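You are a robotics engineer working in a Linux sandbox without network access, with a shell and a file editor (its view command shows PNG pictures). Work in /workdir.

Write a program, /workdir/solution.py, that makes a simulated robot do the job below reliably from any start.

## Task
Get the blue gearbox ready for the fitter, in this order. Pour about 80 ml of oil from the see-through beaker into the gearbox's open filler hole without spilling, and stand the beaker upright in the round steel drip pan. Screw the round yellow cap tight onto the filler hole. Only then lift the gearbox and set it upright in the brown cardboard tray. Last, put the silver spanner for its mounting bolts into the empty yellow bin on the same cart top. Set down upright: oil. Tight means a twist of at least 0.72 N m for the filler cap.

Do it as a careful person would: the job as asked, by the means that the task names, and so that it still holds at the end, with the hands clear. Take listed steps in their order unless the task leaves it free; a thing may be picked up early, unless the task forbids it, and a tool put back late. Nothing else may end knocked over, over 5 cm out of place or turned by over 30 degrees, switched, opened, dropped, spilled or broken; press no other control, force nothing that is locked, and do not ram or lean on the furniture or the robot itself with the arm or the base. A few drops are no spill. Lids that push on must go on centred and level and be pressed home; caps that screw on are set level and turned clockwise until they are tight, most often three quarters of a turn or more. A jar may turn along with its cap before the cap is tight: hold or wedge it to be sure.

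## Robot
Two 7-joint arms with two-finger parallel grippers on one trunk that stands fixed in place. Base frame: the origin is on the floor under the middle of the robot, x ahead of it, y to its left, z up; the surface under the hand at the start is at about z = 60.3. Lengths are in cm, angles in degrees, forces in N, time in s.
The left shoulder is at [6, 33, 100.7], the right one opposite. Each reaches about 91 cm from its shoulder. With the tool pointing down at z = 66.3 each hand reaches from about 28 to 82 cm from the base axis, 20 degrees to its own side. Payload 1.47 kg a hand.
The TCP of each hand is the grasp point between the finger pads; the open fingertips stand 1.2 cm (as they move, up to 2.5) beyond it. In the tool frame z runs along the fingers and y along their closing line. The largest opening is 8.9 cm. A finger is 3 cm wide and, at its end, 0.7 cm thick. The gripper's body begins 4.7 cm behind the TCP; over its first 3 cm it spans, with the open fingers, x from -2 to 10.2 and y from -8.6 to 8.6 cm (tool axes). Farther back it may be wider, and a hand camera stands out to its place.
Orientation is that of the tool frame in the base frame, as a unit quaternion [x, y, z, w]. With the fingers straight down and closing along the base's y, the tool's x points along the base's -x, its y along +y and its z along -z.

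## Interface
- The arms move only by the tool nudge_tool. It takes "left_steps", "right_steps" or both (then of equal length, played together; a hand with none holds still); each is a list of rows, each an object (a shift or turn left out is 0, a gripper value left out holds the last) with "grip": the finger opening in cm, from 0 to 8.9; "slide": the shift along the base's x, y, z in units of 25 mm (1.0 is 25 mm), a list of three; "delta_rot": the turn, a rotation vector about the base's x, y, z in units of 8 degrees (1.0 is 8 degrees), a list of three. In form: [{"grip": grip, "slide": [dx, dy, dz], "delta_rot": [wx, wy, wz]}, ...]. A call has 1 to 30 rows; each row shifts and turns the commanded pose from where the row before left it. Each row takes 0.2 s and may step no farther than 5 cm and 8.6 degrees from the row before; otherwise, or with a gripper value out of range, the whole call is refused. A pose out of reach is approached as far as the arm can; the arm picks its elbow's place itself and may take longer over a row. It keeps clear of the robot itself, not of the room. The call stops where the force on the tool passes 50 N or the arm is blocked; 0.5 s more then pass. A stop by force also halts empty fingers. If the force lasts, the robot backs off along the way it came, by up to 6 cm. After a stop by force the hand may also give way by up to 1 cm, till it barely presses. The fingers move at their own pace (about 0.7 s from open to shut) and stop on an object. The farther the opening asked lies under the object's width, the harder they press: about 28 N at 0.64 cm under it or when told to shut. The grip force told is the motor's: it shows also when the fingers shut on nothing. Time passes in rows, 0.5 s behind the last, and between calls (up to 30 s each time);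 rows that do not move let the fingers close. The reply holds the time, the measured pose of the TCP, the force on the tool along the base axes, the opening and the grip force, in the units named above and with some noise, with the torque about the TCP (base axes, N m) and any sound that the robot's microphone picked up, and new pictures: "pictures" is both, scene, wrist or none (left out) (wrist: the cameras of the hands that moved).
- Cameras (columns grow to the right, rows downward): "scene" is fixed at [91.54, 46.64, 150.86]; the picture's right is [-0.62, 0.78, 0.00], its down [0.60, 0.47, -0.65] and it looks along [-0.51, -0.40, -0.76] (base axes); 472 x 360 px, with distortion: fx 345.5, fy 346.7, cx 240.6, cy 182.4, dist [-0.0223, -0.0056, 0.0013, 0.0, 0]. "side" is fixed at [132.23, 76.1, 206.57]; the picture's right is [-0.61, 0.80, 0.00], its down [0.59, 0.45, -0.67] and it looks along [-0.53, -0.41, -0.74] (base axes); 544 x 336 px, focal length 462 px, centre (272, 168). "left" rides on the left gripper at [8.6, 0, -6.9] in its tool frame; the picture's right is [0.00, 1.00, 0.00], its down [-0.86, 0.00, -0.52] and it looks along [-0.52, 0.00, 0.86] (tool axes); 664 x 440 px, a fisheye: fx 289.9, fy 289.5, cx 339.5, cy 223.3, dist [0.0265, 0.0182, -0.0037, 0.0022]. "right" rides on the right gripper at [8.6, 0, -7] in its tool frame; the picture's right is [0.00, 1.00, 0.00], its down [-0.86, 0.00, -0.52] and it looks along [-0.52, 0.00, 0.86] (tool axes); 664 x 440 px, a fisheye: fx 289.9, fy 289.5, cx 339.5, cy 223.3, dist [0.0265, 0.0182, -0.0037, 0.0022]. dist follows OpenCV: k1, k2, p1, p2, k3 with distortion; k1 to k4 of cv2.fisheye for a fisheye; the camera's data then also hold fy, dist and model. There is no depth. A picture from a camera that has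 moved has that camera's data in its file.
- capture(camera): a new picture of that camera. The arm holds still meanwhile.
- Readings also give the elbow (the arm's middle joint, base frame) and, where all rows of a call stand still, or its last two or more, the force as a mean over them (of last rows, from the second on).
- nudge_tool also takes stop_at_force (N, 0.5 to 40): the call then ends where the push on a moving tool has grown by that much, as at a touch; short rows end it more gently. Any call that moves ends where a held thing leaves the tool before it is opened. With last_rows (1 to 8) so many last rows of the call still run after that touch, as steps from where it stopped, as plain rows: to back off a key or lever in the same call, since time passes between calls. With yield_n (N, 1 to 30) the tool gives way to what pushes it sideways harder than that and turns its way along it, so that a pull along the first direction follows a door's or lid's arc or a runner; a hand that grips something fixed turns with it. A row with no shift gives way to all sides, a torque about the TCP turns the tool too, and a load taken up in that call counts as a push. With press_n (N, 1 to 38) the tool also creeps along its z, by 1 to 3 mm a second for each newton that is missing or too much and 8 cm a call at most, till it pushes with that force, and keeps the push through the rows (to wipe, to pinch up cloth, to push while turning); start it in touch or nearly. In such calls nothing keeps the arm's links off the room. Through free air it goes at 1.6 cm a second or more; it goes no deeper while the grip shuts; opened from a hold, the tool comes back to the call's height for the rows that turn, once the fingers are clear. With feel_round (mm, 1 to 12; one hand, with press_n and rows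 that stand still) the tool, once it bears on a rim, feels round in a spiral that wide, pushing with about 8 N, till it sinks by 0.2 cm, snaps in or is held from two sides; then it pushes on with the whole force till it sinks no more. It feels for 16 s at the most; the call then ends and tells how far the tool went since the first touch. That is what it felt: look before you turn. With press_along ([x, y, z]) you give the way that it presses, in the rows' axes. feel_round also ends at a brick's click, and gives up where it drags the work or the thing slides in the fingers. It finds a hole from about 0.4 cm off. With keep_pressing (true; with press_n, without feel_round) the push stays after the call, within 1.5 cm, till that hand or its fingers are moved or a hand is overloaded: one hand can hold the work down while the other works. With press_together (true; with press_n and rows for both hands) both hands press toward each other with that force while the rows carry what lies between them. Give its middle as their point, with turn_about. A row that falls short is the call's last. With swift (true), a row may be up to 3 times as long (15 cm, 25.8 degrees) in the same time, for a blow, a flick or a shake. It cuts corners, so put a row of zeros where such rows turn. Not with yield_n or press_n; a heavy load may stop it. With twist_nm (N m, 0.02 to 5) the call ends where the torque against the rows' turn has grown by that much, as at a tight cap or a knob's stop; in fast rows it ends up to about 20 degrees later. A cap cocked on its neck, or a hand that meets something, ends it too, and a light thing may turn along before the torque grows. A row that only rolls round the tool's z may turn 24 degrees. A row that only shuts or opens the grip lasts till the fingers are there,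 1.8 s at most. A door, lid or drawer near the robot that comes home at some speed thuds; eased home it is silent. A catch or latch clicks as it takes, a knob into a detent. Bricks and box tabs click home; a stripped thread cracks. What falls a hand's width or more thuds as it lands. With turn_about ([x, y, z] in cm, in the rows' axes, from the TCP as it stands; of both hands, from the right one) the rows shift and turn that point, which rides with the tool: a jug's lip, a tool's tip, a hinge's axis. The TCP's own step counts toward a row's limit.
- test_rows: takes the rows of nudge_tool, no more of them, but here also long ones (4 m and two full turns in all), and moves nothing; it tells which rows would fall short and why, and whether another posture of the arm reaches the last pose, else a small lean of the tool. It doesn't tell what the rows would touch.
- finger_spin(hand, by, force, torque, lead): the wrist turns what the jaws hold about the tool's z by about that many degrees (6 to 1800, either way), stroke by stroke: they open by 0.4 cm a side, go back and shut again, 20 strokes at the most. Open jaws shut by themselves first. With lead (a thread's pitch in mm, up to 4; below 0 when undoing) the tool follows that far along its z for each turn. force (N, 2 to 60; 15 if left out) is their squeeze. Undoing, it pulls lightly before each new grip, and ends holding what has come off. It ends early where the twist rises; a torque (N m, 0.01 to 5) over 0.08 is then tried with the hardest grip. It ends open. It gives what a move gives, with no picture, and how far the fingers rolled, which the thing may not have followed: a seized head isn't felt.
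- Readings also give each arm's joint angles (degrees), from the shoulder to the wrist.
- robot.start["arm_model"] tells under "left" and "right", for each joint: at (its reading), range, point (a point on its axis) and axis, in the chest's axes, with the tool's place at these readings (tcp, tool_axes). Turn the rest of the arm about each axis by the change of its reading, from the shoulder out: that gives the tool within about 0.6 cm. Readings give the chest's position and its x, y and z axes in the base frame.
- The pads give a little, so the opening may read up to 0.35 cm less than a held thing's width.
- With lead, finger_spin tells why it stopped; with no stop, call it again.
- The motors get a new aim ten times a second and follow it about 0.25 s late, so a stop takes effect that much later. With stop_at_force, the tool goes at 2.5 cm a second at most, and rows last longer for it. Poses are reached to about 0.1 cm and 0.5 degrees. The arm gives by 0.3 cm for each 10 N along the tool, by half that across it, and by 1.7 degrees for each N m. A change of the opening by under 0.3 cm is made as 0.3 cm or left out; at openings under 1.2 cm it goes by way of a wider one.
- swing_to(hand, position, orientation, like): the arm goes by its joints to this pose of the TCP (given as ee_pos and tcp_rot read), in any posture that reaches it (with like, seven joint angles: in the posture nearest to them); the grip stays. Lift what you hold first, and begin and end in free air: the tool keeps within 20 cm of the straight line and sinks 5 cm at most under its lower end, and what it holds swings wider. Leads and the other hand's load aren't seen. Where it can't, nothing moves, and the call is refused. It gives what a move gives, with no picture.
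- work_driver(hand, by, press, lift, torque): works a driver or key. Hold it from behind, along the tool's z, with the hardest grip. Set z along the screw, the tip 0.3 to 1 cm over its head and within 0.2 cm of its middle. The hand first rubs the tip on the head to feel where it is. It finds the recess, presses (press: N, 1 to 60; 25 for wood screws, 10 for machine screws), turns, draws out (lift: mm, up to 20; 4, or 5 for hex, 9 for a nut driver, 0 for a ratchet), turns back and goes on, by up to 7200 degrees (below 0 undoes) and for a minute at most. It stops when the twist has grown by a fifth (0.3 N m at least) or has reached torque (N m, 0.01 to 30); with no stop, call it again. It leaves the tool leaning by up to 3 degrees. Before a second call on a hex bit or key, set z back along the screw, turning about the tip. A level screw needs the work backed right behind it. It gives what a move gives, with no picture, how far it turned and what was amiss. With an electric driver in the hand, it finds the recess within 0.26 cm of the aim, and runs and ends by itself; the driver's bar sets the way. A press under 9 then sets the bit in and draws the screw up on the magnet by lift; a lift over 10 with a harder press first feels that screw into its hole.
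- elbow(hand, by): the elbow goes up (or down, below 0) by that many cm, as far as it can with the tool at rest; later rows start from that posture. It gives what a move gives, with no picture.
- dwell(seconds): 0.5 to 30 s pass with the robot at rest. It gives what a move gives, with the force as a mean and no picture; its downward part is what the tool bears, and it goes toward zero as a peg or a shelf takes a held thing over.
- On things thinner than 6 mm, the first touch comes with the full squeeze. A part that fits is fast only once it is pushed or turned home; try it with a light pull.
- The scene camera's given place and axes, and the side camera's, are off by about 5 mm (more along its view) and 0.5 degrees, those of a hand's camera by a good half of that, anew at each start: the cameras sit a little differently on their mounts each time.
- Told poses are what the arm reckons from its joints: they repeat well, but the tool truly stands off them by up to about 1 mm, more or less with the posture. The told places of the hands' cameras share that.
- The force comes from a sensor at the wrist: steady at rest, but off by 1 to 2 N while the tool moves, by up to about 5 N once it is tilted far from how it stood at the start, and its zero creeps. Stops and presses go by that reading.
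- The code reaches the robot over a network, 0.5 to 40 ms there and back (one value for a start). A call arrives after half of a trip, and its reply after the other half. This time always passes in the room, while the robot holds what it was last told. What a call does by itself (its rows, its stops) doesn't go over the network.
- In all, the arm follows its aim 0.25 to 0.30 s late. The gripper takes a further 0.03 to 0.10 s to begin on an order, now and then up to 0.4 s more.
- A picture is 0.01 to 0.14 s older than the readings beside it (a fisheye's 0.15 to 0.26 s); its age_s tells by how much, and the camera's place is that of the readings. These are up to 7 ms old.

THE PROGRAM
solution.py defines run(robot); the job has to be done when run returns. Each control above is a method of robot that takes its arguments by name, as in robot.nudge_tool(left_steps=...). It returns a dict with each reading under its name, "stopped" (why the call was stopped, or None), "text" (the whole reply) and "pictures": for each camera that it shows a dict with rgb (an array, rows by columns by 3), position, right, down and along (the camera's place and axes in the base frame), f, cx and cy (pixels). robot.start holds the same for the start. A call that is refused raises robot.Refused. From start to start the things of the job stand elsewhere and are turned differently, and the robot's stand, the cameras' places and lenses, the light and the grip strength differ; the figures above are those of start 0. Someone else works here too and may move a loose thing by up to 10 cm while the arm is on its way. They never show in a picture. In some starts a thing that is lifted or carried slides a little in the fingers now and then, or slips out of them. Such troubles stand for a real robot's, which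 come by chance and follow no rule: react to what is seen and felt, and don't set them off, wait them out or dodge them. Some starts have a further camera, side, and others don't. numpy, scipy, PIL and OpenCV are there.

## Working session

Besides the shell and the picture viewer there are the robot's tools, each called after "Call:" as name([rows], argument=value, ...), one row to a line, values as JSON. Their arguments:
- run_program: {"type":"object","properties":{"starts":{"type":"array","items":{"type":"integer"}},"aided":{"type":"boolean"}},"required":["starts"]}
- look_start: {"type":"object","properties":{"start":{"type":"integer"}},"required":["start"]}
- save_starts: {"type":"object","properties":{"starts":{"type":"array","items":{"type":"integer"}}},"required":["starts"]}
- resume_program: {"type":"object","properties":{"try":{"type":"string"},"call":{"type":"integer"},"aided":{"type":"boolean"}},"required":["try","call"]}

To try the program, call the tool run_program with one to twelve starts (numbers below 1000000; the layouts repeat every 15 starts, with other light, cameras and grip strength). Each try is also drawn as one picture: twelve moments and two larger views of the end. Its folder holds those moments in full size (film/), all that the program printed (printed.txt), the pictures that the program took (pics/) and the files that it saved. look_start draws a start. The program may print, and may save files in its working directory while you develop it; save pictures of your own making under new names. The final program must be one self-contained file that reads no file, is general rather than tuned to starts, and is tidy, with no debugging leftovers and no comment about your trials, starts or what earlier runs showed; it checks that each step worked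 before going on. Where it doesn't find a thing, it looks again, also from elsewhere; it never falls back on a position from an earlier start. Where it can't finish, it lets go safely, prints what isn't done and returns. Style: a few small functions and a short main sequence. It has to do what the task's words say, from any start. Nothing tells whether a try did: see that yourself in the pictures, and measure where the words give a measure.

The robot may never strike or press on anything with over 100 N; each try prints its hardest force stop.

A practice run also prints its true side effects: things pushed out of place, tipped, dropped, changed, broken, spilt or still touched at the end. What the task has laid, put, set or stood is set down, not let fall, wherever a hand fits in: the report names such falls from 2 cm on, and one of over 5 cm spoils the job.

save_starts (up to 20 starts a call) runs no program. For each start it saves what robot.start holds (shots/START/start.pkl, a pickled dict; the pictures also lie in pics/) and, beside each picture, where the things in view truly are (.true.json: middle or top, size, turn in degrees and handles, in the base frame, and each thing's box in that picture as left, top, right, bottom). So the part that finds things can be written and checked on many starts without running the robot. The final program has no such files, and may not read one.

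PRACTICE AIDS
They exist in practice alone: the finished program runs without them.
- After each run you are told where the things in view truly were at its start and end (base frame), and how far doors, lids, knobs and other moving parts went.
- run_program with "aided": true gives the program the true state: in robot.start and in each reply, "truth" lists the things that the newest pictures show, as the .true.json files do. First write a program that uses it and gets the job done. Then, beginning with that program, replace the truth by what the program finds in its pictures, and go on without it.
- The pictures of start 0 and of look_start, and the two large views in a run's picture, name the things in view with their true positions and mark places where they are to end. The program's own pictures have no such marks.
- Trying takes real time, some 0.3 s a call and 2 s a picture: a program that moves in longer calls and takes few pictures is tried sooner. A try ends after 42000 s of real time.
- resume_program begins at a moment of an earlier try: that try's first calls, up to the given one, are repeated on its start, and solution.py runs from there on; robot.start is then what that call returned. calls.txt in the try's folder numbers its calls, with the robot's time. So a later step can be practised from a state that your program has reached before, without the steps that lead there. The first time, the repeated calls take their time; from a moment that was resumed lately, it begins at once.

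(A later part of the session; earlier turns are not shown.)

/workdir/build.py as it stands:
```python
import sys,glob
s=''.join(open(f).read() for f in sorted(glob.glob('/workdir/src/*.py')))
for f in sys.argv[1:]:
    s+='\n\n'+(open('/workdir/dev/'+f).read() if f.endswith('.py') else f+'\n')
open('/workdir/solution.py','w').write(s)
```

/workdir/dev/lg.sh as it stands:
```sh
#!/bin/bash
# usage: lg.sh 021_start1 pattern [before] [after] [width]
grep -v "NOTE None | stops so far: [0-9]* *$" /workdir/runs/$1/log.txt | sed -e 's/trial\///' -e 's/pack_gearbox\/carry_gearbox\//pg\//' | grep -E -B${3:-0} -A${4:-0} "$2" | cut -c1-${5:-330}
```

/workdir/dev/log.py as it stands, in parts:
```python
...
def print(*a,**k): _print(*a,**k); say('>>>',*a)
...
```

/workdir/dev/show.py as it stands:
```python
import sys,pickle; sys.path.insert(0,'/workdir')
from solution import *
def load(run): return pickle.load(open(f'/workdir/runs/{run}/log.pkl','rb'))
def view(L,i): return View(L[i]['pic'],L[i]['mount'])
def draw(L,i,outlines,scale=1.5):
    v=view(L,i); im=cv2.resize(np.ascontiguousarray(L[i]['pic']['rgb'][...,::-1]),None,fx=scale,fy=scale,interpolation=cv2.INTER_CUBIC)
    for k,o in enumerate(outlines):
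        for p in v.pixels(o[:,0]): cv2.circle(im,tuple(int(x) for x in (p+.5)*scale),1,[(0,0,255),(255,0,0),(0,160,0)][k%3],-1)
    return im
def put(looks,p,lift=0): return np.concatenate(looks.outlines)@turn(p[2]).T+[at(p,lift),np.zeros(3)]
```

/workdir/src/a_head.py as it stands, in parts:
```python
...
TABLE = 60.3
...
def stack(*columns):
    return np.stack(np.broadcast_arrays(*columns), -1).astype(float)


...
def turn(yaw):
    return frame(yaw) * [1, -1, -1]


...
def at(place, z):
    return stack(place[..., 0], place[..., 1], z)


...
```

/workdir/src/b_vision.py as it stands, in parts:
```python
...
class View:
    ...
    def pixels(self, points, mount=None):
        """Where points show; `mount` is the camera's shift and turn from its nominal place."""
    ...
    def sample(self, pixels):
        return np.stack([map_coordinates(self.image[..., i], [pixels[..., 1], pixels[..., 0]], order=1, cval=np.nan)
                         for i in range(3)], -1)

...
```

Call:
run_program(starts=[42,43,44,46,47,48,49,50,52,53,54,55], aided=true)

```text
start 42: the program ran to its end; ended at 804 s after 517 calls; force stops 0; side effects: none; picture: runs/028_start42/film.png
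truly, at the start (base frame, cm): oil beaker middle [66.7, 3.5, 66.3], turned 9.0 degrees; worm gearbox middle [40.2, -24.4, 66.2], turned 179.0 degrees; wash beaker top [39.0, 16.8, 60.7], turned 12.0 degrees; kit tray top [82.0, -13.0, 60.7], turned -90.0 degrees; spanner middle [57.5, 22.4, 60.7], turned 76.0 degrees; parts bin middle [80.4, 23.0, 66.8], turned -90.0 degrees; cleaning pan middle [39.0, 16.8, 63.3], turned 12.0 degrees
truly, at the end (base frame, cm): oil beaker middle [66.7, 3.5, 66.3], turned 9.0 degrees; worm gearbox middle [81.9, -12.7, 66.6], turned -89.0 degrees; wash beaker top [39.0, 16.8, 60.7], turned 12.0 degrees; kit tray top [82.0, -13.0, 60.7], turned -90.0 degrees; spanner middle [77.9, 22.9, 61.1], turned 30.0 degrees; parts bin middle [80.4, 23.0, 66.8], turned -90.0 degrees
truly, parts that move: tool cart first drawer slides from 0 (shut) to 460 (open) mm: 0 at the start, 0 to 0 on the way, 0 at the end; tool cart second drawer slides from 0 (shut) to 460 (open) mm: 0 at the start, 0 to 0 on the way, 0 at the end
  landed [ 57.44 -17.37 -89.68   0.3 ] [60.2, -19.3, 66.5] 2
LOSE cap 2 of 7 tray gap -0.1
  then {'name': 'worm gearbox', 'centre': [65.4, -19.1, 69.7], 'size': [21.0, 16.6, 11.8], 'yaw': -98.0, 'tilt': 22, 'foot_top_z': [60.3, 79.2]}
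  landed [ 57.43 -17.35 -88.13   0.88] [62.0, -20.1, 66.2] 0
Could not set the gearbox in the tray: lost
  landed [ 79.29 -10.89 -90.15   0.45] [82.1, -12.8, 66.6] 0
 at [57.5, 22.4, 60.7] 76.0 0
Could not put the spanner into the bin: dropped
 at [59.5, 24.4, 60.7] 82.0 0
 at [77.9, 22.9, 61.1] 30.0 0
The job is done.
real 1742 calls 517 pics 109

start 43: the program ran to its end; ended at 617 s after 378 calls; force stops 0; side effects: none; picture: runs/028_start43/film.png
truly, at the start (base frame, cm): oil beaker middle [53.9, 14.4, 66.3], turned 3.0 degrees; worm gearbox middle [35.4, -7.2, 66.2], turned -112.0 degrees; wash beaker top [32.0, 20.8, 60.7], turned -166.0 degrees; kit tray top [76.7, 6.5, 60.7], turned 0.0 degrees; spanner middle [46.1, 37.0, 60.7], turned 144.0 degrees; parts bin middle [70.4, 34.7, 66.8], turned -90.0 degrees; cleaning pan middle [32.0, 20.8, 63.3], turned -166.0 degrees
truly, at the end (base frame, cm): oil beaker middle [53.9, 14.4, 66.3], turned 3.0 degrees; worm gearbox middle [75.8, 6.2, 66.6], turned 179.0 degrees; wash beaker top [32.0, 20.8, 60.7], turned -166.0 degrees; kit tray top [76.7, 6.6, 60.7], turned 0.0 degrees; spanner middle [65.7, 35.1, 61.1], turned 125.0 degrees; parts bin middle [70.4, 34.8, 66.8], turned -90.0 degrees
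truly, parts that move: tool cart first drawer slides from 0 (shut) to 460 (open) mm: 0 at the start, 0 to 0 on the way, 0 at the end; tool cart second drawer slides from 0 (shut) to 460 (open) mm: 0 at the start, 0 to 0 on the way, 0 at the end
LOSE cap 4 of 13 tray gap 9.9
  then {'name': 'worm gearbox', 'centre': [47.7, -2.3, 69.6], 'size': [21.0, 16.6, 11.8], 'yaw': -158.0, 'tilt': 35, 'foot_top_z': [59.9, 79.3]}
  landed [  34.03   -4.28 -109.93    2.58] [37.3, -4.7, 67.9] 13
Could not set the gearbox in the tray: lost
  landed [  78.01    8.82 -179.77    0.48] [76.0, 6.1, 66.6] 0
 at [46.1, 37.0, 60.7] 144.0 0
Could not put the spanner into the bin: dropped
 at [65.7, 35.1, 61.1] 125.0 0
The job is done.
real 1291 calls 378 pics 90

start 44: the program ran to its end; ended at 504 s after 263 calls; force stops 0; side effects: none; picture: runs/028_start44/film.png
truly, at the start (base frame, cm): oil beaker middle [55.4, 6.4, 66.3], turned -81.0 degrees; worm gearbox middle [36.7, -12.7, 66.2], turned -127.0 degrees; wash beaker top [29.9, 16.3, 60.7], turned -2.0 degrees; kit tray top [76.5, 2.5, 60.7], turned 93.0 degrees; spanner middle [36.6, 40.1, 60.7], turned -13.0 degrees; parts bin middle [70.4, 37.4, 66.8], turned -90.0 degrees; filler cap middle [55.0, -13.6, 61.1], turned -90.0 degrees
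truly, at the end (base frame, cm): oil beaker middle [55.4, 6.4, 66.3], turned -81.0 degrees; worm gearbox middle [36.7, -12.9, 66.2], turned -127.0 degrees; wash beaker top [29.9, 16.3, 60.7], turned -2.0 degrees; kit tray top [76.5, 2.5, 60.7], turned 93.0 degrees; spanner middle [36.6, 40.1, 60.7], turned -13.0 degrees; parts bin middle [70.4, 37.4, 66.8], turned -90.0 degrees
truly, parts that move: tool cart first drawer slides from 0 (shut) to 460 (open) mm: 0 at the start, 0 to 0 on the way, 0 at the end; tool cart second drawer slides from 0 (shut) to 460 (open) mm: 0 at the start, 0 to 0 on the way, 0 at the end
Could not set the gearbox in the tray: there is no room to carry the gearbox
Could not set the gearbox in the tray: there is no room to carry the gearbox
Could not set the gearbox in the tray: there is no room to carry the gearbox
Could not set the gearbox in the tray: there is no room to carry the gearbox
Could not set the gearbox in the tray: there is no room to carry the gearbox
Could not set the gearbox in the tray: there is no room to carry the gearbox
Could not set the gearbox in the tray: there is no room to carry the gearbox
Could not set the gearbox in the tray: there is no room to carry the gearbox
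Not done: set the gearbox in the tray; put the spanner into the bin
real 1059 calls 263 pics 72

start 46: the program ran to its end; ended at 884 s after 508 calls; force stops 0; side effects: none; picture: runs/028_start46/film.png
truly, at the start (base frame, cm): oil beaker middle [42.4, 8.6, 66.3], turned -176.0 degrees; worm gearbox middle [43.1, -7.4, 66.2], turned 175.0 degrees; wash beaker top [30.4, 19.0, 60.7], turned -90.0 degrees; kit tray top [72.9, -2.5, 60.7], turned 76.0 degrees; spanner middle [42.5, 29.0, 60.7], turned 97.0 degrees; parts bin middle [72.4, 31.7, 66.8], turned -163.0 degrees; cleaning pan middle [30.4, 19.0, 63.3], turned -90.0 degrees
truly, at the end (base frame, cm): oil beaker middle [42.4, 8.6, 66.3], turned -176.0 degrees; worm gearbox middle [72.6, -2.7, 66.6], turned -102.0 degrees; wash beaker top [30.4, 19.0, 60.7], turned -90.0 degrees; kit tray top [72.7, -2.6, 60.7], turned 76.0 degrees; spanner middle [42.5, 29.0, 60.7], turned 97.0 degrees; parts bin middle [72.4, 31.7, 66.8], turned -163.0 degrees
truly, parts that move: tool cart first drawer slides from 0 (shut) to 460 (open) mm: 0 at the start, 0 to 0 on the way, 0 at the end; tool cart second drawer slides from 0 (shut) to 460 (open) mm: 0 at the start, 0 to 0 on the way, 0 at the end
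LOSE cap 5 of 10 tray gap -3.7
  then {'name': 'worm gearbox', 'centre': [56.2, -6.4, 71.7], 'size': [21.0, 16.6, 11.8], 'yaw': -153.0, 'tilt': 5, 'foot_top_z': [64.7, 78.7]}
  landed [  50.52   -4.29 -174.83    7.04] [49.5, -8.6, 66.2] 0
Could not set the gearbox in the tray: lost
  landed [  70.37   -0.07 -103.18    0.35] [72.6, -2.7, 66.6] 0
 at [42.5, 29.0, 60.7] 97.0 0
Could not put the spanner into the bin: the spanner is out of sight
 at [42.5, 29.0, 60.7] 97.0 0
Could not put the spanner into the bin: the spanner is out of sight
 at [42.5, 29.0, 60.7] 97.0 0
Could not put the spanner into the bin: the spanner is out of sight
 at [42.5, 29.0, 60.7] 97.0 0
Could not put the spanner into the bin: the spanner is out of sight
 at [42.5, 29.0, 60.7] 97.0 0
Could not put the spanner into the bin: the spanner is out of sight
 at [42.5, 29.0, 60.7] 97.0 0
Could not put the spanner into the bin: the spanner is out of sight
 at [42.5, 29.0, 60.7] 97.0 0
Could not put the spanner into the bin: the spanner is out of sight
 at [42.5, 29.0, 60.7] 97.0 0
Could not put the spanner into the bin: the spanner is out of sight
Not done: put the spanner into the bin
real 1752 calls 508 pics 130

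start 47: the program ran to its end; ended at 500 s after 263 calls; force stops 0; side effects: none; picture: runs/028_start47/film.png
truly, at the start (base frame, cm): oil beaker middle [55.0, -3.4, 66.3], turned 110.0 degrees; worm gearbox middle [39.2, -13.6, 66.2], turned -82.0 degrees; wash beaker top [31.0, 27.6, 60.7], turned 129.0 degrees; kit tray top [76.0, -10.1, 60.7], turned 84.0 degrees; spanner middle [49.9, 19.3, 60.7], turned 60.0 degrees; parts bin middle [78.7, 22.4, 66.8], turned 1.0 degrees; cleaning pan middle [31.0, 27.6, 63.3], turned 129.0 degrees
truly, at the end (base frame, cm): oil beaker middle [55.0, -3.4, 66.3], turned 110.0 degrees; worm gearbox middle [39.3, -13.6, 66.2], turned -81.0 degrees; wash beaker top [31.0, 27.6, 60.7], turned 129.0 degrees; kit tray top [76.0, -10.1, 60.7], turned 84.0 degrees; spanner middle [49.9, 19.3, 60.7], turned 60.0 degrees; parts bin middle [78.7, 22.4, 66.8], turned 1.0 degrees; cleaning pan middle [31.0, 27.6, 63.3], turned 129.0 degrees
truly, parts that move: tool cart first drawer slides from 0 (shut) to 460 (open) mm: 0 at the start, 0 to 0 on the way, 0 at the end; tool cart second drawer slides from 0 (shut) to 460 (open) mm: 0 at the start, 0 to 0 on the way, 0 at the end
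Could not set the gearbox in the tray: there is no room to carry the gearbox
Could not set the gearbox in the tray: there is no room to carry the gearbox
Could not set the gearbox in the tray: there is no room to carry the gearbox
Could not set the gearbox in the tray: there is no room to carry the gearbox
Could not set the gearbox in the tray: there is no room to carry the gearbox
Could not set the gearbox in the tray: there is no room to carry the gearbox
Could not set the gearbox in the tray: there is no room to carry the gearbox
Could not set the gearbox in the tray: there is no room to carry the gearbox
Not done: set the gearbox in the tray; put the spanner into the bin
real 1051 calls 263 pics 72

start 48: the program ran to its end; ended at 926 s after 537 calls; force stops 0; side effects: none; picture: runs/028_start48/film.png
truly, at the start (base frame, cm): oil beaker middle [72.3, 22.2, 66.3], turned -15.0 degrees; worm gearbox middle [38.3, 5.4, 66.2], turned -1.0 degrees; wash beaker top [37.6, 26.9, 60.7], turned -88.0 degrees; kit tray top [64.6, 2.6, 60.7], turned 180.0 degrees; spanner middle [47.1, 36.5, 60.7], turned 1.0 degrees; parts bin middle [75.4, 37.9, 66.8], turned -90.0 degrees; cleaning pan middle [37.6, 26.9, 63.3], turned -88.0 degrees; kit tray middle [64.6, 2.6, 62.8], turned 180.0 degrees; filler cap middle [60.0, -13.1, 61.1], turned -90.0 degrees
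truly, at the end (base frame, cm): oil beaker middle [72.3, 22.2, 66.3], turned -15.0 degrees; worm gearbox middle [61.7, -1.3, 66.6], turned 1.0 degrees; wash beaker top [37.6, 26.9, 60.7], turned -88.0 degrees; kit tray top [62.5, -1.3, 60.7], turned -177.0 degrees; spanner middle [68.7, 44.8, 64.9], turned -16.0 degrees; parts bin middle [75.4, 37.9, 66.8], turned -90.0 degrees; cleaning pan middle [37.6, 26.9, 63.3], turned -88.0 degrees
truly, parts that move: tool cart first drawer slides from 0 (shut) to 460 (open) mm: 0 at the start, 0 to 0 on the way, 0 at the end; tool cart second drawer slides from 0 (shut) to 460 (open) mm: 0 at the start, 0 to 0 on the way, 0 at the end
Could not screw the cap on: the cap has slipped out
LOSE cap 16 of 38 tray gap -4.5
  then {'name': 'worm gearbox', 'centre': [44.6, -0.2, 70.3], 'size': [21.0, 16.6, 11.8], 'yaw': 138.0, 'tilt': 29, 'foot_top_z': [58.8, 81.8]}
  landed [36.18  2.51 -1.61  6.8 ] [35.7, 6.1, 69.6] 35
Could not set the gearbox in the tray: lost
  landed [59.75 -4.04  2.27  0.46] [61.7, -1.3, 66.6] 0
 at [47.1, 36.5, 60.7] 1.0 0
Could not put the spanner into the bin: dropped
 at [68.7, 44.8, 64.9] -16.0 22
drag -23 [ 7.02 -6.93  0.  ] [68.7, 44.8, 64.9] -16.0 22
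Could not put the spanner into the bin: there is no room to reach the spanner
 at [68.7, 44.8, 64.9] -16.0 22
drag -23 [ 6.94 -7.1   0.  ] [68.7, 44.8, 64.9] -16.0 22
Could not put the spanner into the bin: there is no room to reach the spanner
 at [68.7, 44.8, 64.9] -16.0 22
drag -23 [ 6.98 -7.22  0.  ] [68.7, 44.8, 64.9] -16.0 22
Could not put the spanner into the bin: there is no room to reach the spanner
 at [68.7, 44.8, 64.9] -16.0 22
drag -23 [ 6.97 -7.21  0.  ] [68.7, 44.8, 64.9] -16.0 22
Could not put the spanner into the bin: there is no room to reach the spanner
 at [68.7, 44.8, 64.9] -16.0 22
drag -23 [ 6.94 -7.16  0.  ] [68.7, 44.8, 64.9] -16.0 22
Could not put the spanner into the bin: there is no room to reach the spanner
 at [68.7, 44.8, 64.9] -16.0 22
drag -23 [ 6.71 -7.15  0.  ] [68.7, 44.8, 64.9] -16.0 22
Could not put the spanner into the bin: there is no room to reach the spanner
 at [68.7, 44.8, 64.9] -16.0 22
drag -23 [ 6.95 -7.14  0.  ] [68.7, 44.8, 64.9] -16.0 22
Could not put the spanner into the bin: there is no room to reach the spanner
Not done: put the spanner into the bin
real 1815 calls 537 pics 135

start 49: the program ran to its end; ended at 856 s after 496 calls; force stops 0; side effects: none; picture: runs/028_start49/film.png
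truly, at the start (base frame, cm): oil beaker middle [51.1, 5.7, 66.3], turned -124.0 degrees; worm gearbox middle [30.3, -4.4, 66.2], turned -18.0 degrees; wash beaker top [27.8, 34.6, 60.7], turned -106.0 degrees; kit tray top [73.1, -8.0, 60.7], turned -90.0 degrees; spanner middle [46.7, 25.8, 60.7], turned 95.0 degrees; parts bin middle [71.5, 28.0, 66.8], turned -90.0 degrees; cleaning pan middle [27.8, 34.6, 63.3], turned -106.0 degrees
truly, at the end (base frame, cm): oil beaker middle [51.1, 5.7, 66.3], turned -124.0 degrees; worm gearbox middle [73.3, -7.5, 66.6], turned 88.0 degrees; wash beaker top [27.8, 34.6, 60.7], turned -106.0 degrees; kit tray top [73.1, -8.0, 60.7], turned -90.0 degrees; spanner middle [72.4, 28.6, 61.1], turned 155.0 degrees; parts bin middle [71.5, 28.0, 66.8], turned -90.0 degrees; cleaning pan middle [27.8, 34.6, 63.3], turned -106.0 degrees
truly, parts that move: tool cart first drawer slides from 0 (shut) to 460 (open) mm: 0 at the start, 0 to 0 on the way, 0 at the end; tool cart second drawer slides from 0 (shut) to 460 (open) mm: 0 at the start, 0 to 0 on the way, 0 at the end
LOSE shaft 8 of 14 tray gap -0.4
  then {'name': 'worm gearbox', 'centre': [53.4, -5.2, 73.0], 'size': [21.0, 16.6, 11.8], 'yaw': 39.0, 'tilt': 1, 'foot_top_z': [66.8, 79.2]}
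  landed [ 27.61  -6.15 -19.37   0.08] [30.4, -4.3, 66.2] 0
Could not set the gearbox in the tray: lost
  landed [76.05 -9.64 91.39  0.5 ] [73.5, -7.6, 66.6] 0
 at [46.7, 25.8, 60.7] 95.0 0
Could not put the spanner into the bin: dropped
 at [54.4, 24.3, 60.7] 100.0 0
drag 0 [-8.66  5.    0.  ] [54.4, 24.3, 60.7] 100.0 0
 at [46.1, 29.2, 60.7] 99.0 0
Could not put the spanner into the bin: a move was stopped: stopped in row 5 (left hand): the held thing left the tool; the commanded pose is now the measured one
 at [46.5, 29.0, 60.7] 101.0 0
Could not put the spanner into the bin: something is in the way of the load
 at [72.4, 28.6, 61.1] 155.0 0
The job is done.
real 1605 calls 496 pics 120

start 50: the program ran to its end; ended at 779 s after 446 calls; force stops 0; side effects: kit tray was pushed out of place; picture: runs/028_start50/film.png
truly, at the start (base frame, cm): oil beaker middle [55.0, 16.7, 66.3], turned -90.0 degrees; worm gearbox middle [47.8, -1.1, 66.2], turned 80.0 degrees; wash beaker top [31.5, 31.6, 60.7], turned -71.0 degrees; kit tray top [76.1, 2.1, 60.7], turned 66.0 degrees; spanner middle [45.0, 24.8, 60.7], turned -102.0 degrees; parts bin middle [70.4, 32.7, 66.8], turned -90.0 degrees; filler cap middle [55.0, -18.3, 61.1], turned -90.0 degrees
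truly, at the end (base frame, cm): oil beaker middle [49.2, 18.2, 66.3], turned -126.0 degrees; worm gearbox middle [49.9, 0.9, 68.2], turned 72.0 degrees; wash beaker top [31.5, 31.6, 60.7], turned -71.0 degrees; kit tray top [56.9, 0.5, 60.7], turned 71.0 degrees; spanner middle [45.0, 24.8, 60.7], turned -102.0 degrees; parts bin middle [70.4, 32.7, 66.8], turned -90.0 degrees; cleaning pan middle [31.5, 31.6, 63.3], turned -71.0 degrees
truly, parts that move: tool cart first drawer slides from 0 (shut) to 460 (open) mm: 0 at the start, 0 to 0 on the way, 0 at the end; tool cart second drawer slides from 0 (shut) to 460 (open) mm: 0 at the start, 0 to 0 on the way, 0 at the end
  landed [52.14 -3.39 72.01  0.05] [50.1, -0.6, 66.2] 0
LOSE cap 6 of 8 tray gap -4.9
  then {'name': 'worm gearbox', 'centre': [68.7, 1.2, 71.5], 'size': [21.0, 16.6, 11.8], 'yaw': 64.0, 'tilt': 22, 'foot_top_z': [61.2, 81.9]}
  landed [51.94 -3.38 71.46  7.11] [50.1, -0.9, 71.6] 21
Could not set the gearbox in the tray: lost
Could not set the gearbox in the tray: not found: gearbox
Could not set the gearbox in the tray: not found: gearbox
Could not set the gearbox in the tray: not found: gearbox
Could not set the gearbox in the tray: not found: gearbox
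Could not set the gearbox in the tray: not found: gearbox
Could not set the gearbox in the tray: not found: gearbox
Could not set the gearbox in the tray: not found: gearbox
Not done: set the gearbox in the tray; put the spanner into the bin
real 1689 calls 446 pics 124

start 52: the program ran to its end; ended at 753 s after 472 calls; force stops 0; side effects: kit tray tipped; kit tray on the floor; kit tray was pushed out of place; picture: runs/028_start52/film.png
truly, at the start (base frame, cm): oil beaker middle [80.2, 19.1, 66.3], turned 3.0 degrees; worm gearbox middle [33.7, -7.0, 66.2], turned -170.0 degrees; wash beaker top [31.5, 40.3, 60.7], turned -137.0 degrees; kit tray top [77.2, -11.6, 60.7], turned 103.0 degrees; spanner middle [39.4, 14.3, 60.7], turned 17.0 degrees; parts bin middle [68.4, 34.8, 66.8], turned -93.0 degrees; filler cap middle [58.7, -18.0, 61.1], turned -90.0 degrees; cleaning pan middle [31.5, 40.3, 63.3], turned -137.0 degrees
truly, at the end (base frame, cm): oil beaker middle [80.2, 19.1, 66.3], turned 3.0 degrees; worm gearbox middle [50.7, -7.4, 66.2], turned 147.0 degrees; wash beaker top [31.5, 40.3, 60.7], turned -137.0 degrees; spanner middle [39.4, 14.3, 60.7], turned 17.0 degrees; parts bin middle [68.4, 34.8, 66.8], turned -93.0 degrees; cleaning pan middle [31.5, 40.3, 63.3], turned -137.0 degrees
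truly, parts that move: tool cart first drawer slides from 0 (shut) to 460 (open) mm: 0 at the start, 0 to 0 on the way, 0 at the end; tool cart second drawer slides from 0 (shut) to 460 (open) mm: 0 at the start, 0 to 0 on the way, 0 at the end
  landed [ 53.27  -7.61 142.3   -0.01] [50.2, -8.5, 66.2] 0
LOSE cap 5 of 8 tray gap -4.9
  then {'name': 'worm gearbox', 'centre': [65.5, -9.5, 69.3], 'size': [21.0, 16.6, 11.8], 'yaw': 124.0, 'tilt': 19, 'foot_top_z': [60.3, 78.4]}
  landed [ 53.38  -7.28 144.08   1.5 ] [50.7, -7.4, 66.2] 0
Could not set the gearbox in the tray: lost
Could not set the gearbox in the tray: not found: tray
Could not set the gearbox in the tray: not found: tray
Could not set the gearbox in the tray: not found: tray
Could not set the gearbox in the tray: not found: tray
Could not set the gearbox in the tray: not found: tray
Could not set the gearbox in the tray: not found: tray
Could not set the gearbox in the tray: not found: tray
Not done: set the gearbox in the tray; put the spanner into the bin
real 1996 calls 472 pics 124

start 53: the program ran to its end; ended at 676 s after 414 calls; force stops 0; side effects: none; picture: runs/028_start53/film.png
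truly, at the start (base frame, cm): oil beaker middle [65.4, 11.7, 66.3], turned 43.0 degrees; worm gearbox middle [43.4, -19.2, 66.2], turned -47.0 degrees; wash beaker top [33.8, 29.7, 60.7], turned -83.0 degrees; kit tray top [78.5, -8.0, 60.7], turned -90.0 degrees; spanner middle [45.9, 19.2, 60.7], turned 175.0 degrees; parts bin middle [76.9, 28.0, 66.8], turned -90.0 degrees; cleaning pan middle [33.8, 29.7, 63.3], turned -83.0 degrees
truly, at the end (base frame, cm): oil beaker middle [65.4, 11.7, 66.3], turned 43.0 degrees; worm gearbox middle [78.4, -8.1, 66.6], turned -88.0 degrees; wash beaker top [33.8, 29.7, 60.7], turned -83.0 degrees; kit tray top [78.5, -8.0, 60.7], turned -90.0 degrees; spanner middle [74.5, 27.7, 61.1], turned -135.0 degrees; parts bin middle [76.9, 27.9, 66.8], turned -90.0 degrees; cleaning pan middle [33.8, 29.7, 63.3], turned -83.0 degrees
truly, parts that move: tool cart first drawer slides from 0 (shut) to 460 (open) mm: 0 at the start, 0 to 0 on the way, 0 at the end; tool cart second drawer slides from 0 (shut) to 460 (open) mm: 0 at the start, 0 to 0 on the way, 0 at the end
LOSE cap 1 of 11 tray gap 19.3
  then {'name': 'worm gearbox', 'centre': [44.5, -19.2, 70.0], 'size': [21.0, 16.6, 11.8], 'yaw': -49.0, 'tilt': 25, 'foot_top_z': [60.3, 79.8]}
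  landed [ 40.17 -19.67 -44.44   0.43] [44.2, -19.0, 66.2] 0
Could not set the gearbox in the tray: lost
  landed [ 75.63  -6.22 -89.52   0.39] [78.4, -8.1, 66.6] 0
 at [45.9, 19.2, 60.7] 175.0 0
Could not put the spanner into the bin: dropped
 at [55.8, 17.4, 60.7] -112.0 0
 at [74.5, 27.7, 61.1] -135.0 0
The job is done.
real 1323 calls 414 pics 97

start 54: the program ran to its end; ended at 481 s after 302 calls; force stops 0; side effects: kit tray was pushed out of place; picture: runs/028_start54/film.png
truly, at the start (base frame, cm): oil beaker middle [47.5, 14.3, 66.3], turned -7.0 degrees; worm gearbox middle [44.4, -6.7, 66.2], turned -177.0 degrees; wash beaker top [30.9, 19.0, 60.7], turned -90.0 degrees; kit tray top [67.3, -14.9, 60.7], turned -87.0 degrees; spanner middle [46.1, 30.0, 60.7], turned 76.0 degrees; parts bin middle [73.1, 24.1, 66.8], turned -44.0 degrees; filler cap middle [51.9, -23.0, 61.1], turned -90.0 degrees; cleaning pan middle [30.9, 19.0, 63.3], turned -90.0 degrees
truly, at the end (base frame, cm): oil beaker middle [47.5, 14.3, 66.3], turned -7.0 degrees; worm gearbox middle [40.3, -11.2, 66.2], turned -176.0 degrees; wash beaker top [30.9, 19.0, 60.7], turned -90.0 degrees; kit tray top [78.0, -19.4, 60.7], turned -94.0 degrees; spanner middle [46.1, 30.0, 60.7], turned 76.0 degrees; parts bin middle [73.1, 24.1, 66.8], turned -44.0 degrees; filler cap middle [42.1, -8.3, 71.7], turned 97.0 degrees; cleaning pan middle [30.9, 19.0, 63.3], turned -90.0 degrees
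truly, parts that move: tool cart first drawer slides from 0 (shut) to 460 (open) mm: 0 at the start, 0 to 0 on the way, 0 at the end; tool cart second drawer slides from 0 (shut) to 460 (open) mm: 0 at the start, 0 to 0 on the way, 0 at the end
Could not set up the cameras: the left camera's views of the gearbox do not agree
LOSE cap 8 of 11 tray gap -4.9
  then {'name': 'worm gearbox', 'centre': [57.6, -12.8, 69.7], 'size': [21.0, 16.6, 11.8], 'yaw': 119.0, 'tilt': 22, 'foot_top_z': [60.3, 79.1]}
  landed [  42.81   -8.15 -175.55    1.55] [40.3, -11.2, 66.2] 0
Could not set the gearbox in the tray: lost
Could not set the gearbox in the tray: the left arm fell short of its aim
Could not set the gearbox in the tray: the left arm fell short of its aim
Could not set the gearbox in the tray: the left arm fell short of its aim
Could not set the gearbox in the tray: the left arm fell short of its aim
Could not set the gearbox in the tray: the left arm fell short of its aim
Could not set the gearbox in the tray: the left arm fell short of its aim
Could not set the gearbox in the tray: the left arm fell short of its aim
Could not get the hands clear: the left arm fell short of its aim
Could not get the hands clear: the left arm fell short of its aim
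Could not get the hands clear: the left arm fell short of its aim
Could not get the hands clear: the left arm fell short of its aim
Could not get the hands clear: the left arm fell short of its aim
Could not get the hands clear: the left arm fell short of its aim
Could not get the hands clear: the left arm fell short of its aim
Could not get the hands clear: the left arm fell short of its aim
Not done: set the gearbox in the tray; put the spanner into the bin
real 1486 calls 302 pics 65

start 55: the program ran to its end; ended at 868 s after 511 calls; force stops 0; side effects: none; picture: runs/028_start55/film.png
truly, at the start (base frame, cm): oil beaker middle [43.3, 17.2, 66.3], turned -90.0 degrees; worm gearbox middle [36.5, -7.5, 66.2], turned 56.0 degrees; wash beaker top [30.2, 26.3, 60.7], turned -1.0 degrees; kit tray top [74.1, -22.3, 60.7], turned -176.0 degrees; spanner middle [54.8, 25.8, 60.7], turned -114.0 degrees; parts bin middle [75.4, 17.3, 66.8], turned 168.0 degrees; cleaning pan middle [30.2, 26.3, 63.3], turned -1.0 degrees; filler cap middle [55.0, -24.7, 61.1], turned -90.0 degrees
truly, at the end (base frame, cm): oil beaker middle [43.3, 17.2, 66.3], turned -90.0 degrees; worm gearbox middle [72.9, -21.8, 66.6], turned -172.0 degrees; wash beaker top [30.2, 26.3, 60.7], turned -1.0 degrees; kit tray top [73.6, -21.9, 60.7], turned -174.0 degrees; spanner middle [65.2, 25.9, 60.6], turned -108.0 degrees; parts bin middle [75.6, 17.2, 66.8], turned 167.0 degrees
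truly, parts that move: tool cart first drawer slides from 0 (shut) to 460 (open) mm: 0 at the start, 0 to 0 on the way, 0 at the end; tool cart second drawer slides from 0 (shut) to 460 (open) mm: 0 at the start, 0 to 0 on the way, 0 at the end
LOSE shaft 8 of 14 tray gap -4.9
  then {'name': 'worm gearbox', 'centre': [54.2, -15.4, 73.2], 'size': [21.0, 16.6, 11.8], 'yaw': 126.0, 'tilt': 1, 'foot_top_z': [67.1, 79.3]}
  landed [ 38.2  -10.7   61.23   0.08] [36.5, -7.6, 66.2] 0
Could not set the gearbox in the tray: lost
  landed [  75.21  -19.17 -175.06    0.28] [73.5, -22.2, 66.6] 0
 at [54.8, 25.8, 60.7] -114.0 0
Could not put the spanner into the bin: dropped
 at [65.2, 25.9, 60.6] -108.0 179
drag 0 [-8.66 -5.    0.  ] [65.2, 25.9, 60.6] -108.0 179
Could not put the spanner into the bin: there is no room to reach the spanner
 at [65.2, 25.9, 60.6] -108.0 179
drag 0 [-8.66 -5.    0.  ] [65.2, 25.9, 60.6] -108.0 179
Could not put the spanner into the bin: there is no room to reach the spanner
 at [65.2, 25.9, 60.6] -108.0 179
drag 0 [-8.66 -5.    0.  ] [65.2, 25.9, 60.6] -108.0 179
Could not put the spanner into the bin: there is no room to reach the spanner
 at [65.2, 25.9, 60.6] -108.0 179
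drag 0 [-8.66 -5.    0.  ] [65.2, 25.9, 60.6] -108.0 179
Could not put the spanner into the bin: there is no room to reach the spanner
 at [65.2, 25.9, 60.6] -108.0 179
drag 0 [-8.66 -5.    0.  ] [65.2, 25.9, 60.6] -108.0 179
Could not put the spanner into the bin: there is no room to reach the spanner
 at [65.2, 25.9, 60.6] -108.0 179
drag 0 [-8.66 -5.    0.  ] [65.2, 25.9, 60.6] -108.0 179
Could not put the spanner into the bin: there is no room to reach the spanner
 at [65.2, 25.9, 60.6] -108.0 179
drag 0 [-8.66 -5.    0.  ] [65.2, 25.9, 60.6] -108.0 179
Could not put the spanner into the bin: there is no room to reach the spanner
Not done: put the spanner into the bin
real 1726 calls 511 pics 126
```

```bash
cd /workdir; grep -E "FIND spanner" runs/028_start46/log.txt | head -24 | cut -c1-150; echo; dev/lg.sh 028_start54 ">>> Could not set the gearbox" 7 3 250 | head -40; python3 build.py; python3 - <<'EOF'
import sys; sys.path.insert(0,'/workdir/dev')
from show import *
L=load('028_start46'); idx=[i for i,l in enumerate(L) if 'find_spanner' in l['who']][:2]
cv2.imwrite('v/a.png',np.hstack([draw(L,i,[],1.1) for i in idx]))
for i in idx:
    v=view(L,i); p=L[i]['truth']['spanner']
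    for y in (-2,-1,-.5,0,.5,1,2): print(y, v.sample(v.pixels(stack(np.arange(-6,7,3),y,TABLE+.6)@turn(p[2]).T+at(p,0))).mean(0).round(2))
EOF
```

```text
  FIND spanner survey/find v3 z92 err [-0.11  0.13 -0.18] sure 2.02 next 1.57 (1.1s)
  FIND spanner survey/find v17 z92 err [-0.12  0.08 -0.01] sure 2.10 next 1.36 (0.5s)
  FIND spanner survey/find v31 z92 err [-0.16  0.07  0.07] sure 2.05 next 1.31 (0.3s)
  FIND spanner survey/find v43 z92 err [-0.16  0.09  0.06] sure 2.09 next 1.34 (0.4s)
  FIND spanner survey/find v59 z92 err [-0.15  0.08  0.02] sure 2.11 next 1.35 (0.4s)
  FIND spanner survey/find v77 z92 err [-0.16  0.08  0.05] sure 2.11 next 1.40 (0.4s)
  FIND spanner stow_spanner/find_spanner/find_spanner/find v79 z92 err [  5.16  12.94 -97.02] sure 1.51 next 1.43 (0.3s)
  FIND spanner stow_spanner/find_spanner/find_spanner/find v79 z92 err [-0.16  0.2   0.  ] sure 2.49 next 1.35 (0.3s)
  FIND spanner stow_spanner/find_spanner/find_spanner/find v79 z92 err [  0.42   0.49 176.25] sure 1.78 next 1.25 (1.8s)
  FIND spanner stow_spanner/find_spanner/find_spanner/find v79 z92 err [-0.72 -0.06  3.4 ] sure 1.87 next 1.26 (1.8s)
  FIND spanner stow_spanner/find_spanner/find_spanner/find v79 z92 err [0.58 1.45 6.41] sure 1.62 next 1.25 (2.2s)
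  FIND spanner stow_spanner/find_spanner/find_spanner/find v79 z92 err [ 0.72 -0.46 -5.08] sure 1.72 next 1.23 (2.4s)
  FIND spanner stow_spanner/move_spanner/approach/relocate/find v80 z86 err [-0.1   0.19  0.08] sure 1.38 next 0.70 (0.2s)
  FIND spanner survey/find v84 z92 err [-0.16  0.09  0.07] sure 2.11 next 1.38 (0.3s)
  FIND spanner stow_spanner/find_spanner/find_spanner/find v86 z92 err [  5.23  12.94 -96.96] sure 1.49 next 1.42 (0.4s)
  FIND spanner stow_spanner/find_spanner/find_spanner/find v86 z92 err [-0.16  0.21 -0.01] sure 2.47 next 1.35 (0.3s)
  FIND spanner stow_spanner/find_spanner/find_spanner/find v86 z92 err [  0.32   0.53 176.92] sure 1.79 next 1.28 (2.0s)
  FIND spanner stow_spanner/find_spanner/find_spanner/find v86 z92 err [-0.69 -0.06  3.28] sure 1.92 next 1.28 (1.7s)
  FIND spanner stow_spanner/find_spanner/find_spanner/find v86 z92 err [0.57 1.45 6.21] sure 1.63 next 1.27 (2.3s)
  FIND spanner stow_spanner/find_spanner/find_spanner/find v86 z92 err [ 0.75 -0.46 -5.57] sure 1.75 next 1.23 (2.5s)
  FIND spanner stow_spanner/move_spanner/approach/relocate/find v87 z86 err [-0.08  0.19  0.08] sure 1.39 next 0.68 (0.3s)
  FIND spanner survey/find v91 z92 err [-0.13  0.08  0.05] sure 2.05 next 1.35 (0.4s)
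  FIND spanner stow_spanner/find_spanner/find_spanner/find v93 z92 err [  4.36  12.94 -97.03] sure 1.52 next 1.42 (0.3s)
  FIND spanner stow_spanner/find_spanner/find_spanner/find v93 z92 err [-0.15  0.2  -0.01] sure 2.49 next 1.35 (0.3s)

#275 t457 r1 pg/return_to/land/land  | L2 [31.4 -9.0 68.0 4.0 34.5 -0.0] F[-3.6 0.0 -3.4] T[0.15 -0.1 -0.26] w1.8 g27.3 q[91 57 -12 97 134 -34 -52] | R2 [42.8 -8.2 80.7 163.9 40.1 -0.1] F[-0.1 -0.7 -0.5] T[0.11 0.06 -0.09] w8.88 g0.0 q[-24 49 56 104 
#277 t459 r1 pg/return_to/land/land  | L1 [31.5 -9.0 68.0 4.2 34.2 -0.1] F[-4.2 0.6 -0.8] T[-0.03 0.12 -0.11] w1.8 g28.0 q[90 57 -12 96 134 -34 -52] | R1 [42.8 -8.2 80.7 163.9 40.1 -0.1] F[-0.1 -0.8 -0.7] T[0.12 0.07 -0.09] w8.88 g0.1 q[-24 49 56 104
   TRUTH gearbox [ 60.98 -13.33 119.  ] -> [  42.21   -8.36 -176.  ] z 66.2
>>>   landed [  42.81   -8.15 -175.55    1.55] [40.3, -11.2, 66.2] 0
#283 t464 r5 pack_gearbox/carry_gearbox  | L1 [31.6 -9.0 68.1 4.1 34.3 -0.1] F[0.2 -0.4 -0.2] T[0.03 -0.03 0.05] w3.76 g0.1 q[90 57 -12 96 134 -35 -52] | R1 [42.8 -8.2 80.7 163.9 40.1 -0.1] F[-0.1 -0.7 -0.5] T[0.1 0.05 -0.08] w8.88 g0.0 q[-24 49 56 1
#284 t466 r5 pack_gearbox/carry_gearbox  | L7 [29.5 -9.0 70.4 4.0 33.8 0.2] F[0.0 -0.1 0.0] T[0.01 -0.04 0.02] w3.76 g0.1 q[91 53 -10 99 134 -38 -53] | R7 [45.1 -8.8 83.5 163.9 40.1 -0.1] F[-0.8 -0.7 -0.5] T[0.1 -0.03 -0.11] w8.88 g0.2 q[-24 49 56 98
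#285 t468 r5 pack_gearbox/carry_gearbox  | L13 [29.6 -9.0 81.2 4.0 33.8 0.2] F[-0.1 0.2 -0.3] T[-0.04 -0.04 0.01] w3.76 g0.1 q[89 39 -9 100 140 -46 -65] | R13 [45.0 -8.8 96.1 163.9 40.0 -0.1] F[-0.2 -0.9 -0.5] T[0.13 0.03 -0.11] w8.88 g0.1 q[-27 40 6
>>> Could not set the gearbox in the tray: lost
#286 t469 r2 get_clear/let_go/grip  | L1 [29.6 -9.0 81.2 4.0 33.8 0.2] F[-0.1 -0.1 -0.2] T[-0.01 -0.04 0.03] w6.28 g0.1 q[89 39 -9 100 140 -46 -65]
#287 t469 r2 get_clear/rise  | L2 [29.6 -9.0 81.2 4.0 33.8 0.2] F[0.0 0.0 -0.2] T[-0.01 -0.03 0.02] w6.28 g0.0 q[89 39 -9 100 140 -46 -65]
>>> Could not set the gearbox in the tray: the left arm fell short of its aim
#288 t470 r2 get_clear/let_go/grip  | L1 [29.6 -9.0 81.2 4.0 33.8 0.2] F[0.1 -0.1 -0.2] T[0.0 -0.02 0.03] w8.76 g0.1 q[89 39 -9 100 140 -46 -65]
#289 t471 r2 get_clear/rise  | L2 [29.6 -9.0 81.2 4.0 33.8 0.2] F[-0.1 -0.1 -0.1] T[0.0 -0.05 0.03] w8.76 g0.0 q[89 39 -9 100 140 -46 -65]
>>> Could not set the gearbox in the tray: the left arm fell short of its aim
#290 t472 r1 get_clear/rise  | L2 [29.6 -9.0 81.2 4.0 33.8 0.2] F[0.1 0.0 0.0] T[-0.02 -0.01 0.03] w8.76 g0.0 q[89 39 -9 100 140 -46 -65]
>>> Could not set the gearbox in the tray: the left arm fell short of its aim
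#291 t473 r2 get_clear/rise  | L2 [29.6 -9.0 81.2 4.0 33.8 0.2] F[-0.1 -0.1 0.0] T[0.0 -0.04 0.02] w8.76 g0.1 q[89 39 -9 100 140 -46 -65]
>>> Could not set the gearbox in the tray: the left arm fell short of its aim
#292 t473 r2 get_clear/rise  | L2 [29.6 -9.0 81.2 4.0 33.8 0.2] F[0.0 -0.1 -0.1] T[0.0 -0.04 0.02] w8.76 g0.0 q[89 39 -9 100 140 -46 -65]
>>> Could not set the gearbox in the tray: the left arm fell short of its aim
#293 t474 r1 get_clear/rise  | L2 [29.6 -9.0 81.2 4.0 33.8 0.2] F[0.0 -0.1 -0.1] T[-0.01 -0.04 0.02] w8.76 g0.2 q[89 39 -9 100 140 -46 -65]
>>> Could not set the gearbox in the tray: the left arm fell short of its aim
#294 t475 r2 get_clear/rise  | L2 [29.6 -9.0 81.2 4.0 33.8 0.2] F[0.0 0.0 -0.2] T[-0.02 -0.04 0.02] w8.76 g0.1 q[89 39 -9 100 140 -46 -65]
>>> Could not set the gearbox in the tray: the left arm fell short of its aim
#295 t476 r1 get_clear/rise  | L2 [29.6 -9.0 81.2 4.0 33.8 0.2] F[0.2 0.0 -0.1] T[-0.02 -0.01 0.02] w8.76 g0.2 q[89 39 -9 100 140 -46 -65]
>>> Could not get the hands clear: the left arm fell short of its aim
#296 t476 r2 get_clear/rise  | L2 [29.6 -9.0 81.2 4.0 33.8 0.2] F[0.1 -0.1 -0.1] T[0.0 -0.01 0.03] w8.76 g0.0 q[89 39 -9 100 140 -46 -65]
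-2 [ 0.54 -0.06 -0.02]
-1 [ 0.45 -0.07 -0.02]
-0.5 [ 0.47 -0.09 -0.02]
0 [ 0.62 -0.11 -0.02]
0.5 [ 0.61 -0.11 -0.02]
1 [ 0.43 -0.07 -0.02]
2 [ 0.55 -0.07 -0.02]
-2 [ 0.54 -0.07 -0.02]
-1 [ 0.48 -0.07 -0.02]
-0.5 [ 0.51 -0.09 -0.02]
0 [ 0.61 -0.11 -0.02]
0.5 [ 0.58 -0.11 -0.02]
1 [ 0.32 -0.07 -0.02]
2 [ 0.53 -0.07 -0.02]
```

View /workdir/v/a.png

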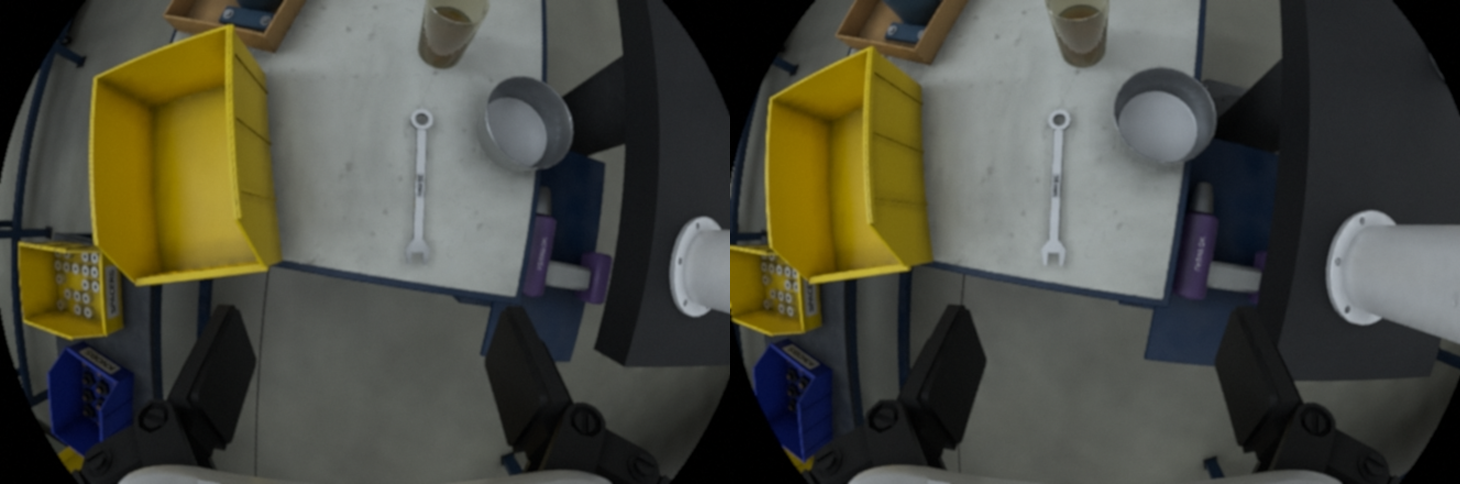

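```bash
cd /workdir; ls; ls src dev; wc -l src/*.py; cat build.py
```

```text
build.py
dev
log.txt
mont.py
pics
runs
shots
solution.py
src
start0
v
dev:
base.py
base2.py
c1.py
cam.py
capviews.pkl
carry.pkl
data.py
e1.py
e2.py
e3.py
e4.py
e5.py
e6.py
e7.py
ed.py
fix0.npy
geo.py
ik.py
lg.sh
lib.py
log.py
m1.py
m2.py
m3.py
m4.py
mounts.pkl
oilviews.pkl
p1.py
p2.py
show.py
show2.py
src_021
src_squeeze
t_bad.py
t_bk.py
t_cal.py
t_cal2.py
t_cap.py
t_cap2.py
t_carry.py
t_delta.py
t_dim.py
t_edge.py
t_err.py
t_err2.py
t_fit.py
t_goal.py
t_ik.py
t_lean.py
t_lvl.py
t_oil.py
t_oil2.py
t_oil3.py
t_plan.py
t_rim.py
t_share.py
t_sp.py
t_sq.py
t_survey.py
t_swivel.py
t_tau.py
truths.pkl
x1.py
x2.py
x3.py
x4.py
x5.py
x6.py
x6b.py
x7.py

src:
a_head.py
b_vision.py
c_room.py
d_robot.py
e_look.py
f_oil.py
g_cap.py
h_carry.py
i_spanner.py
j_main.py
  115 src/a_head.py
  220 src/b_vision.py
   55 src/c_room.py
  230 src/d_robot.py
   95 src/e_look.py
  159 src/f_oil.py
  113 src/g_cap.py
  208 src/h_carry.py
  116 src/i_spanner.py
   39 src/j_main.py
 1350 total
import sys,glob
s=''.join(open(f).read() for f in sorted(glob.glob('/workdir/src/*.py')))
for f in sys.argv[1:]:
    s+='\n\n'+(open('/workdir/dev/'+f).read() if f.endswith('.py') else f+'\n')
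open('/workdir/solution.py','w').write(s)
```

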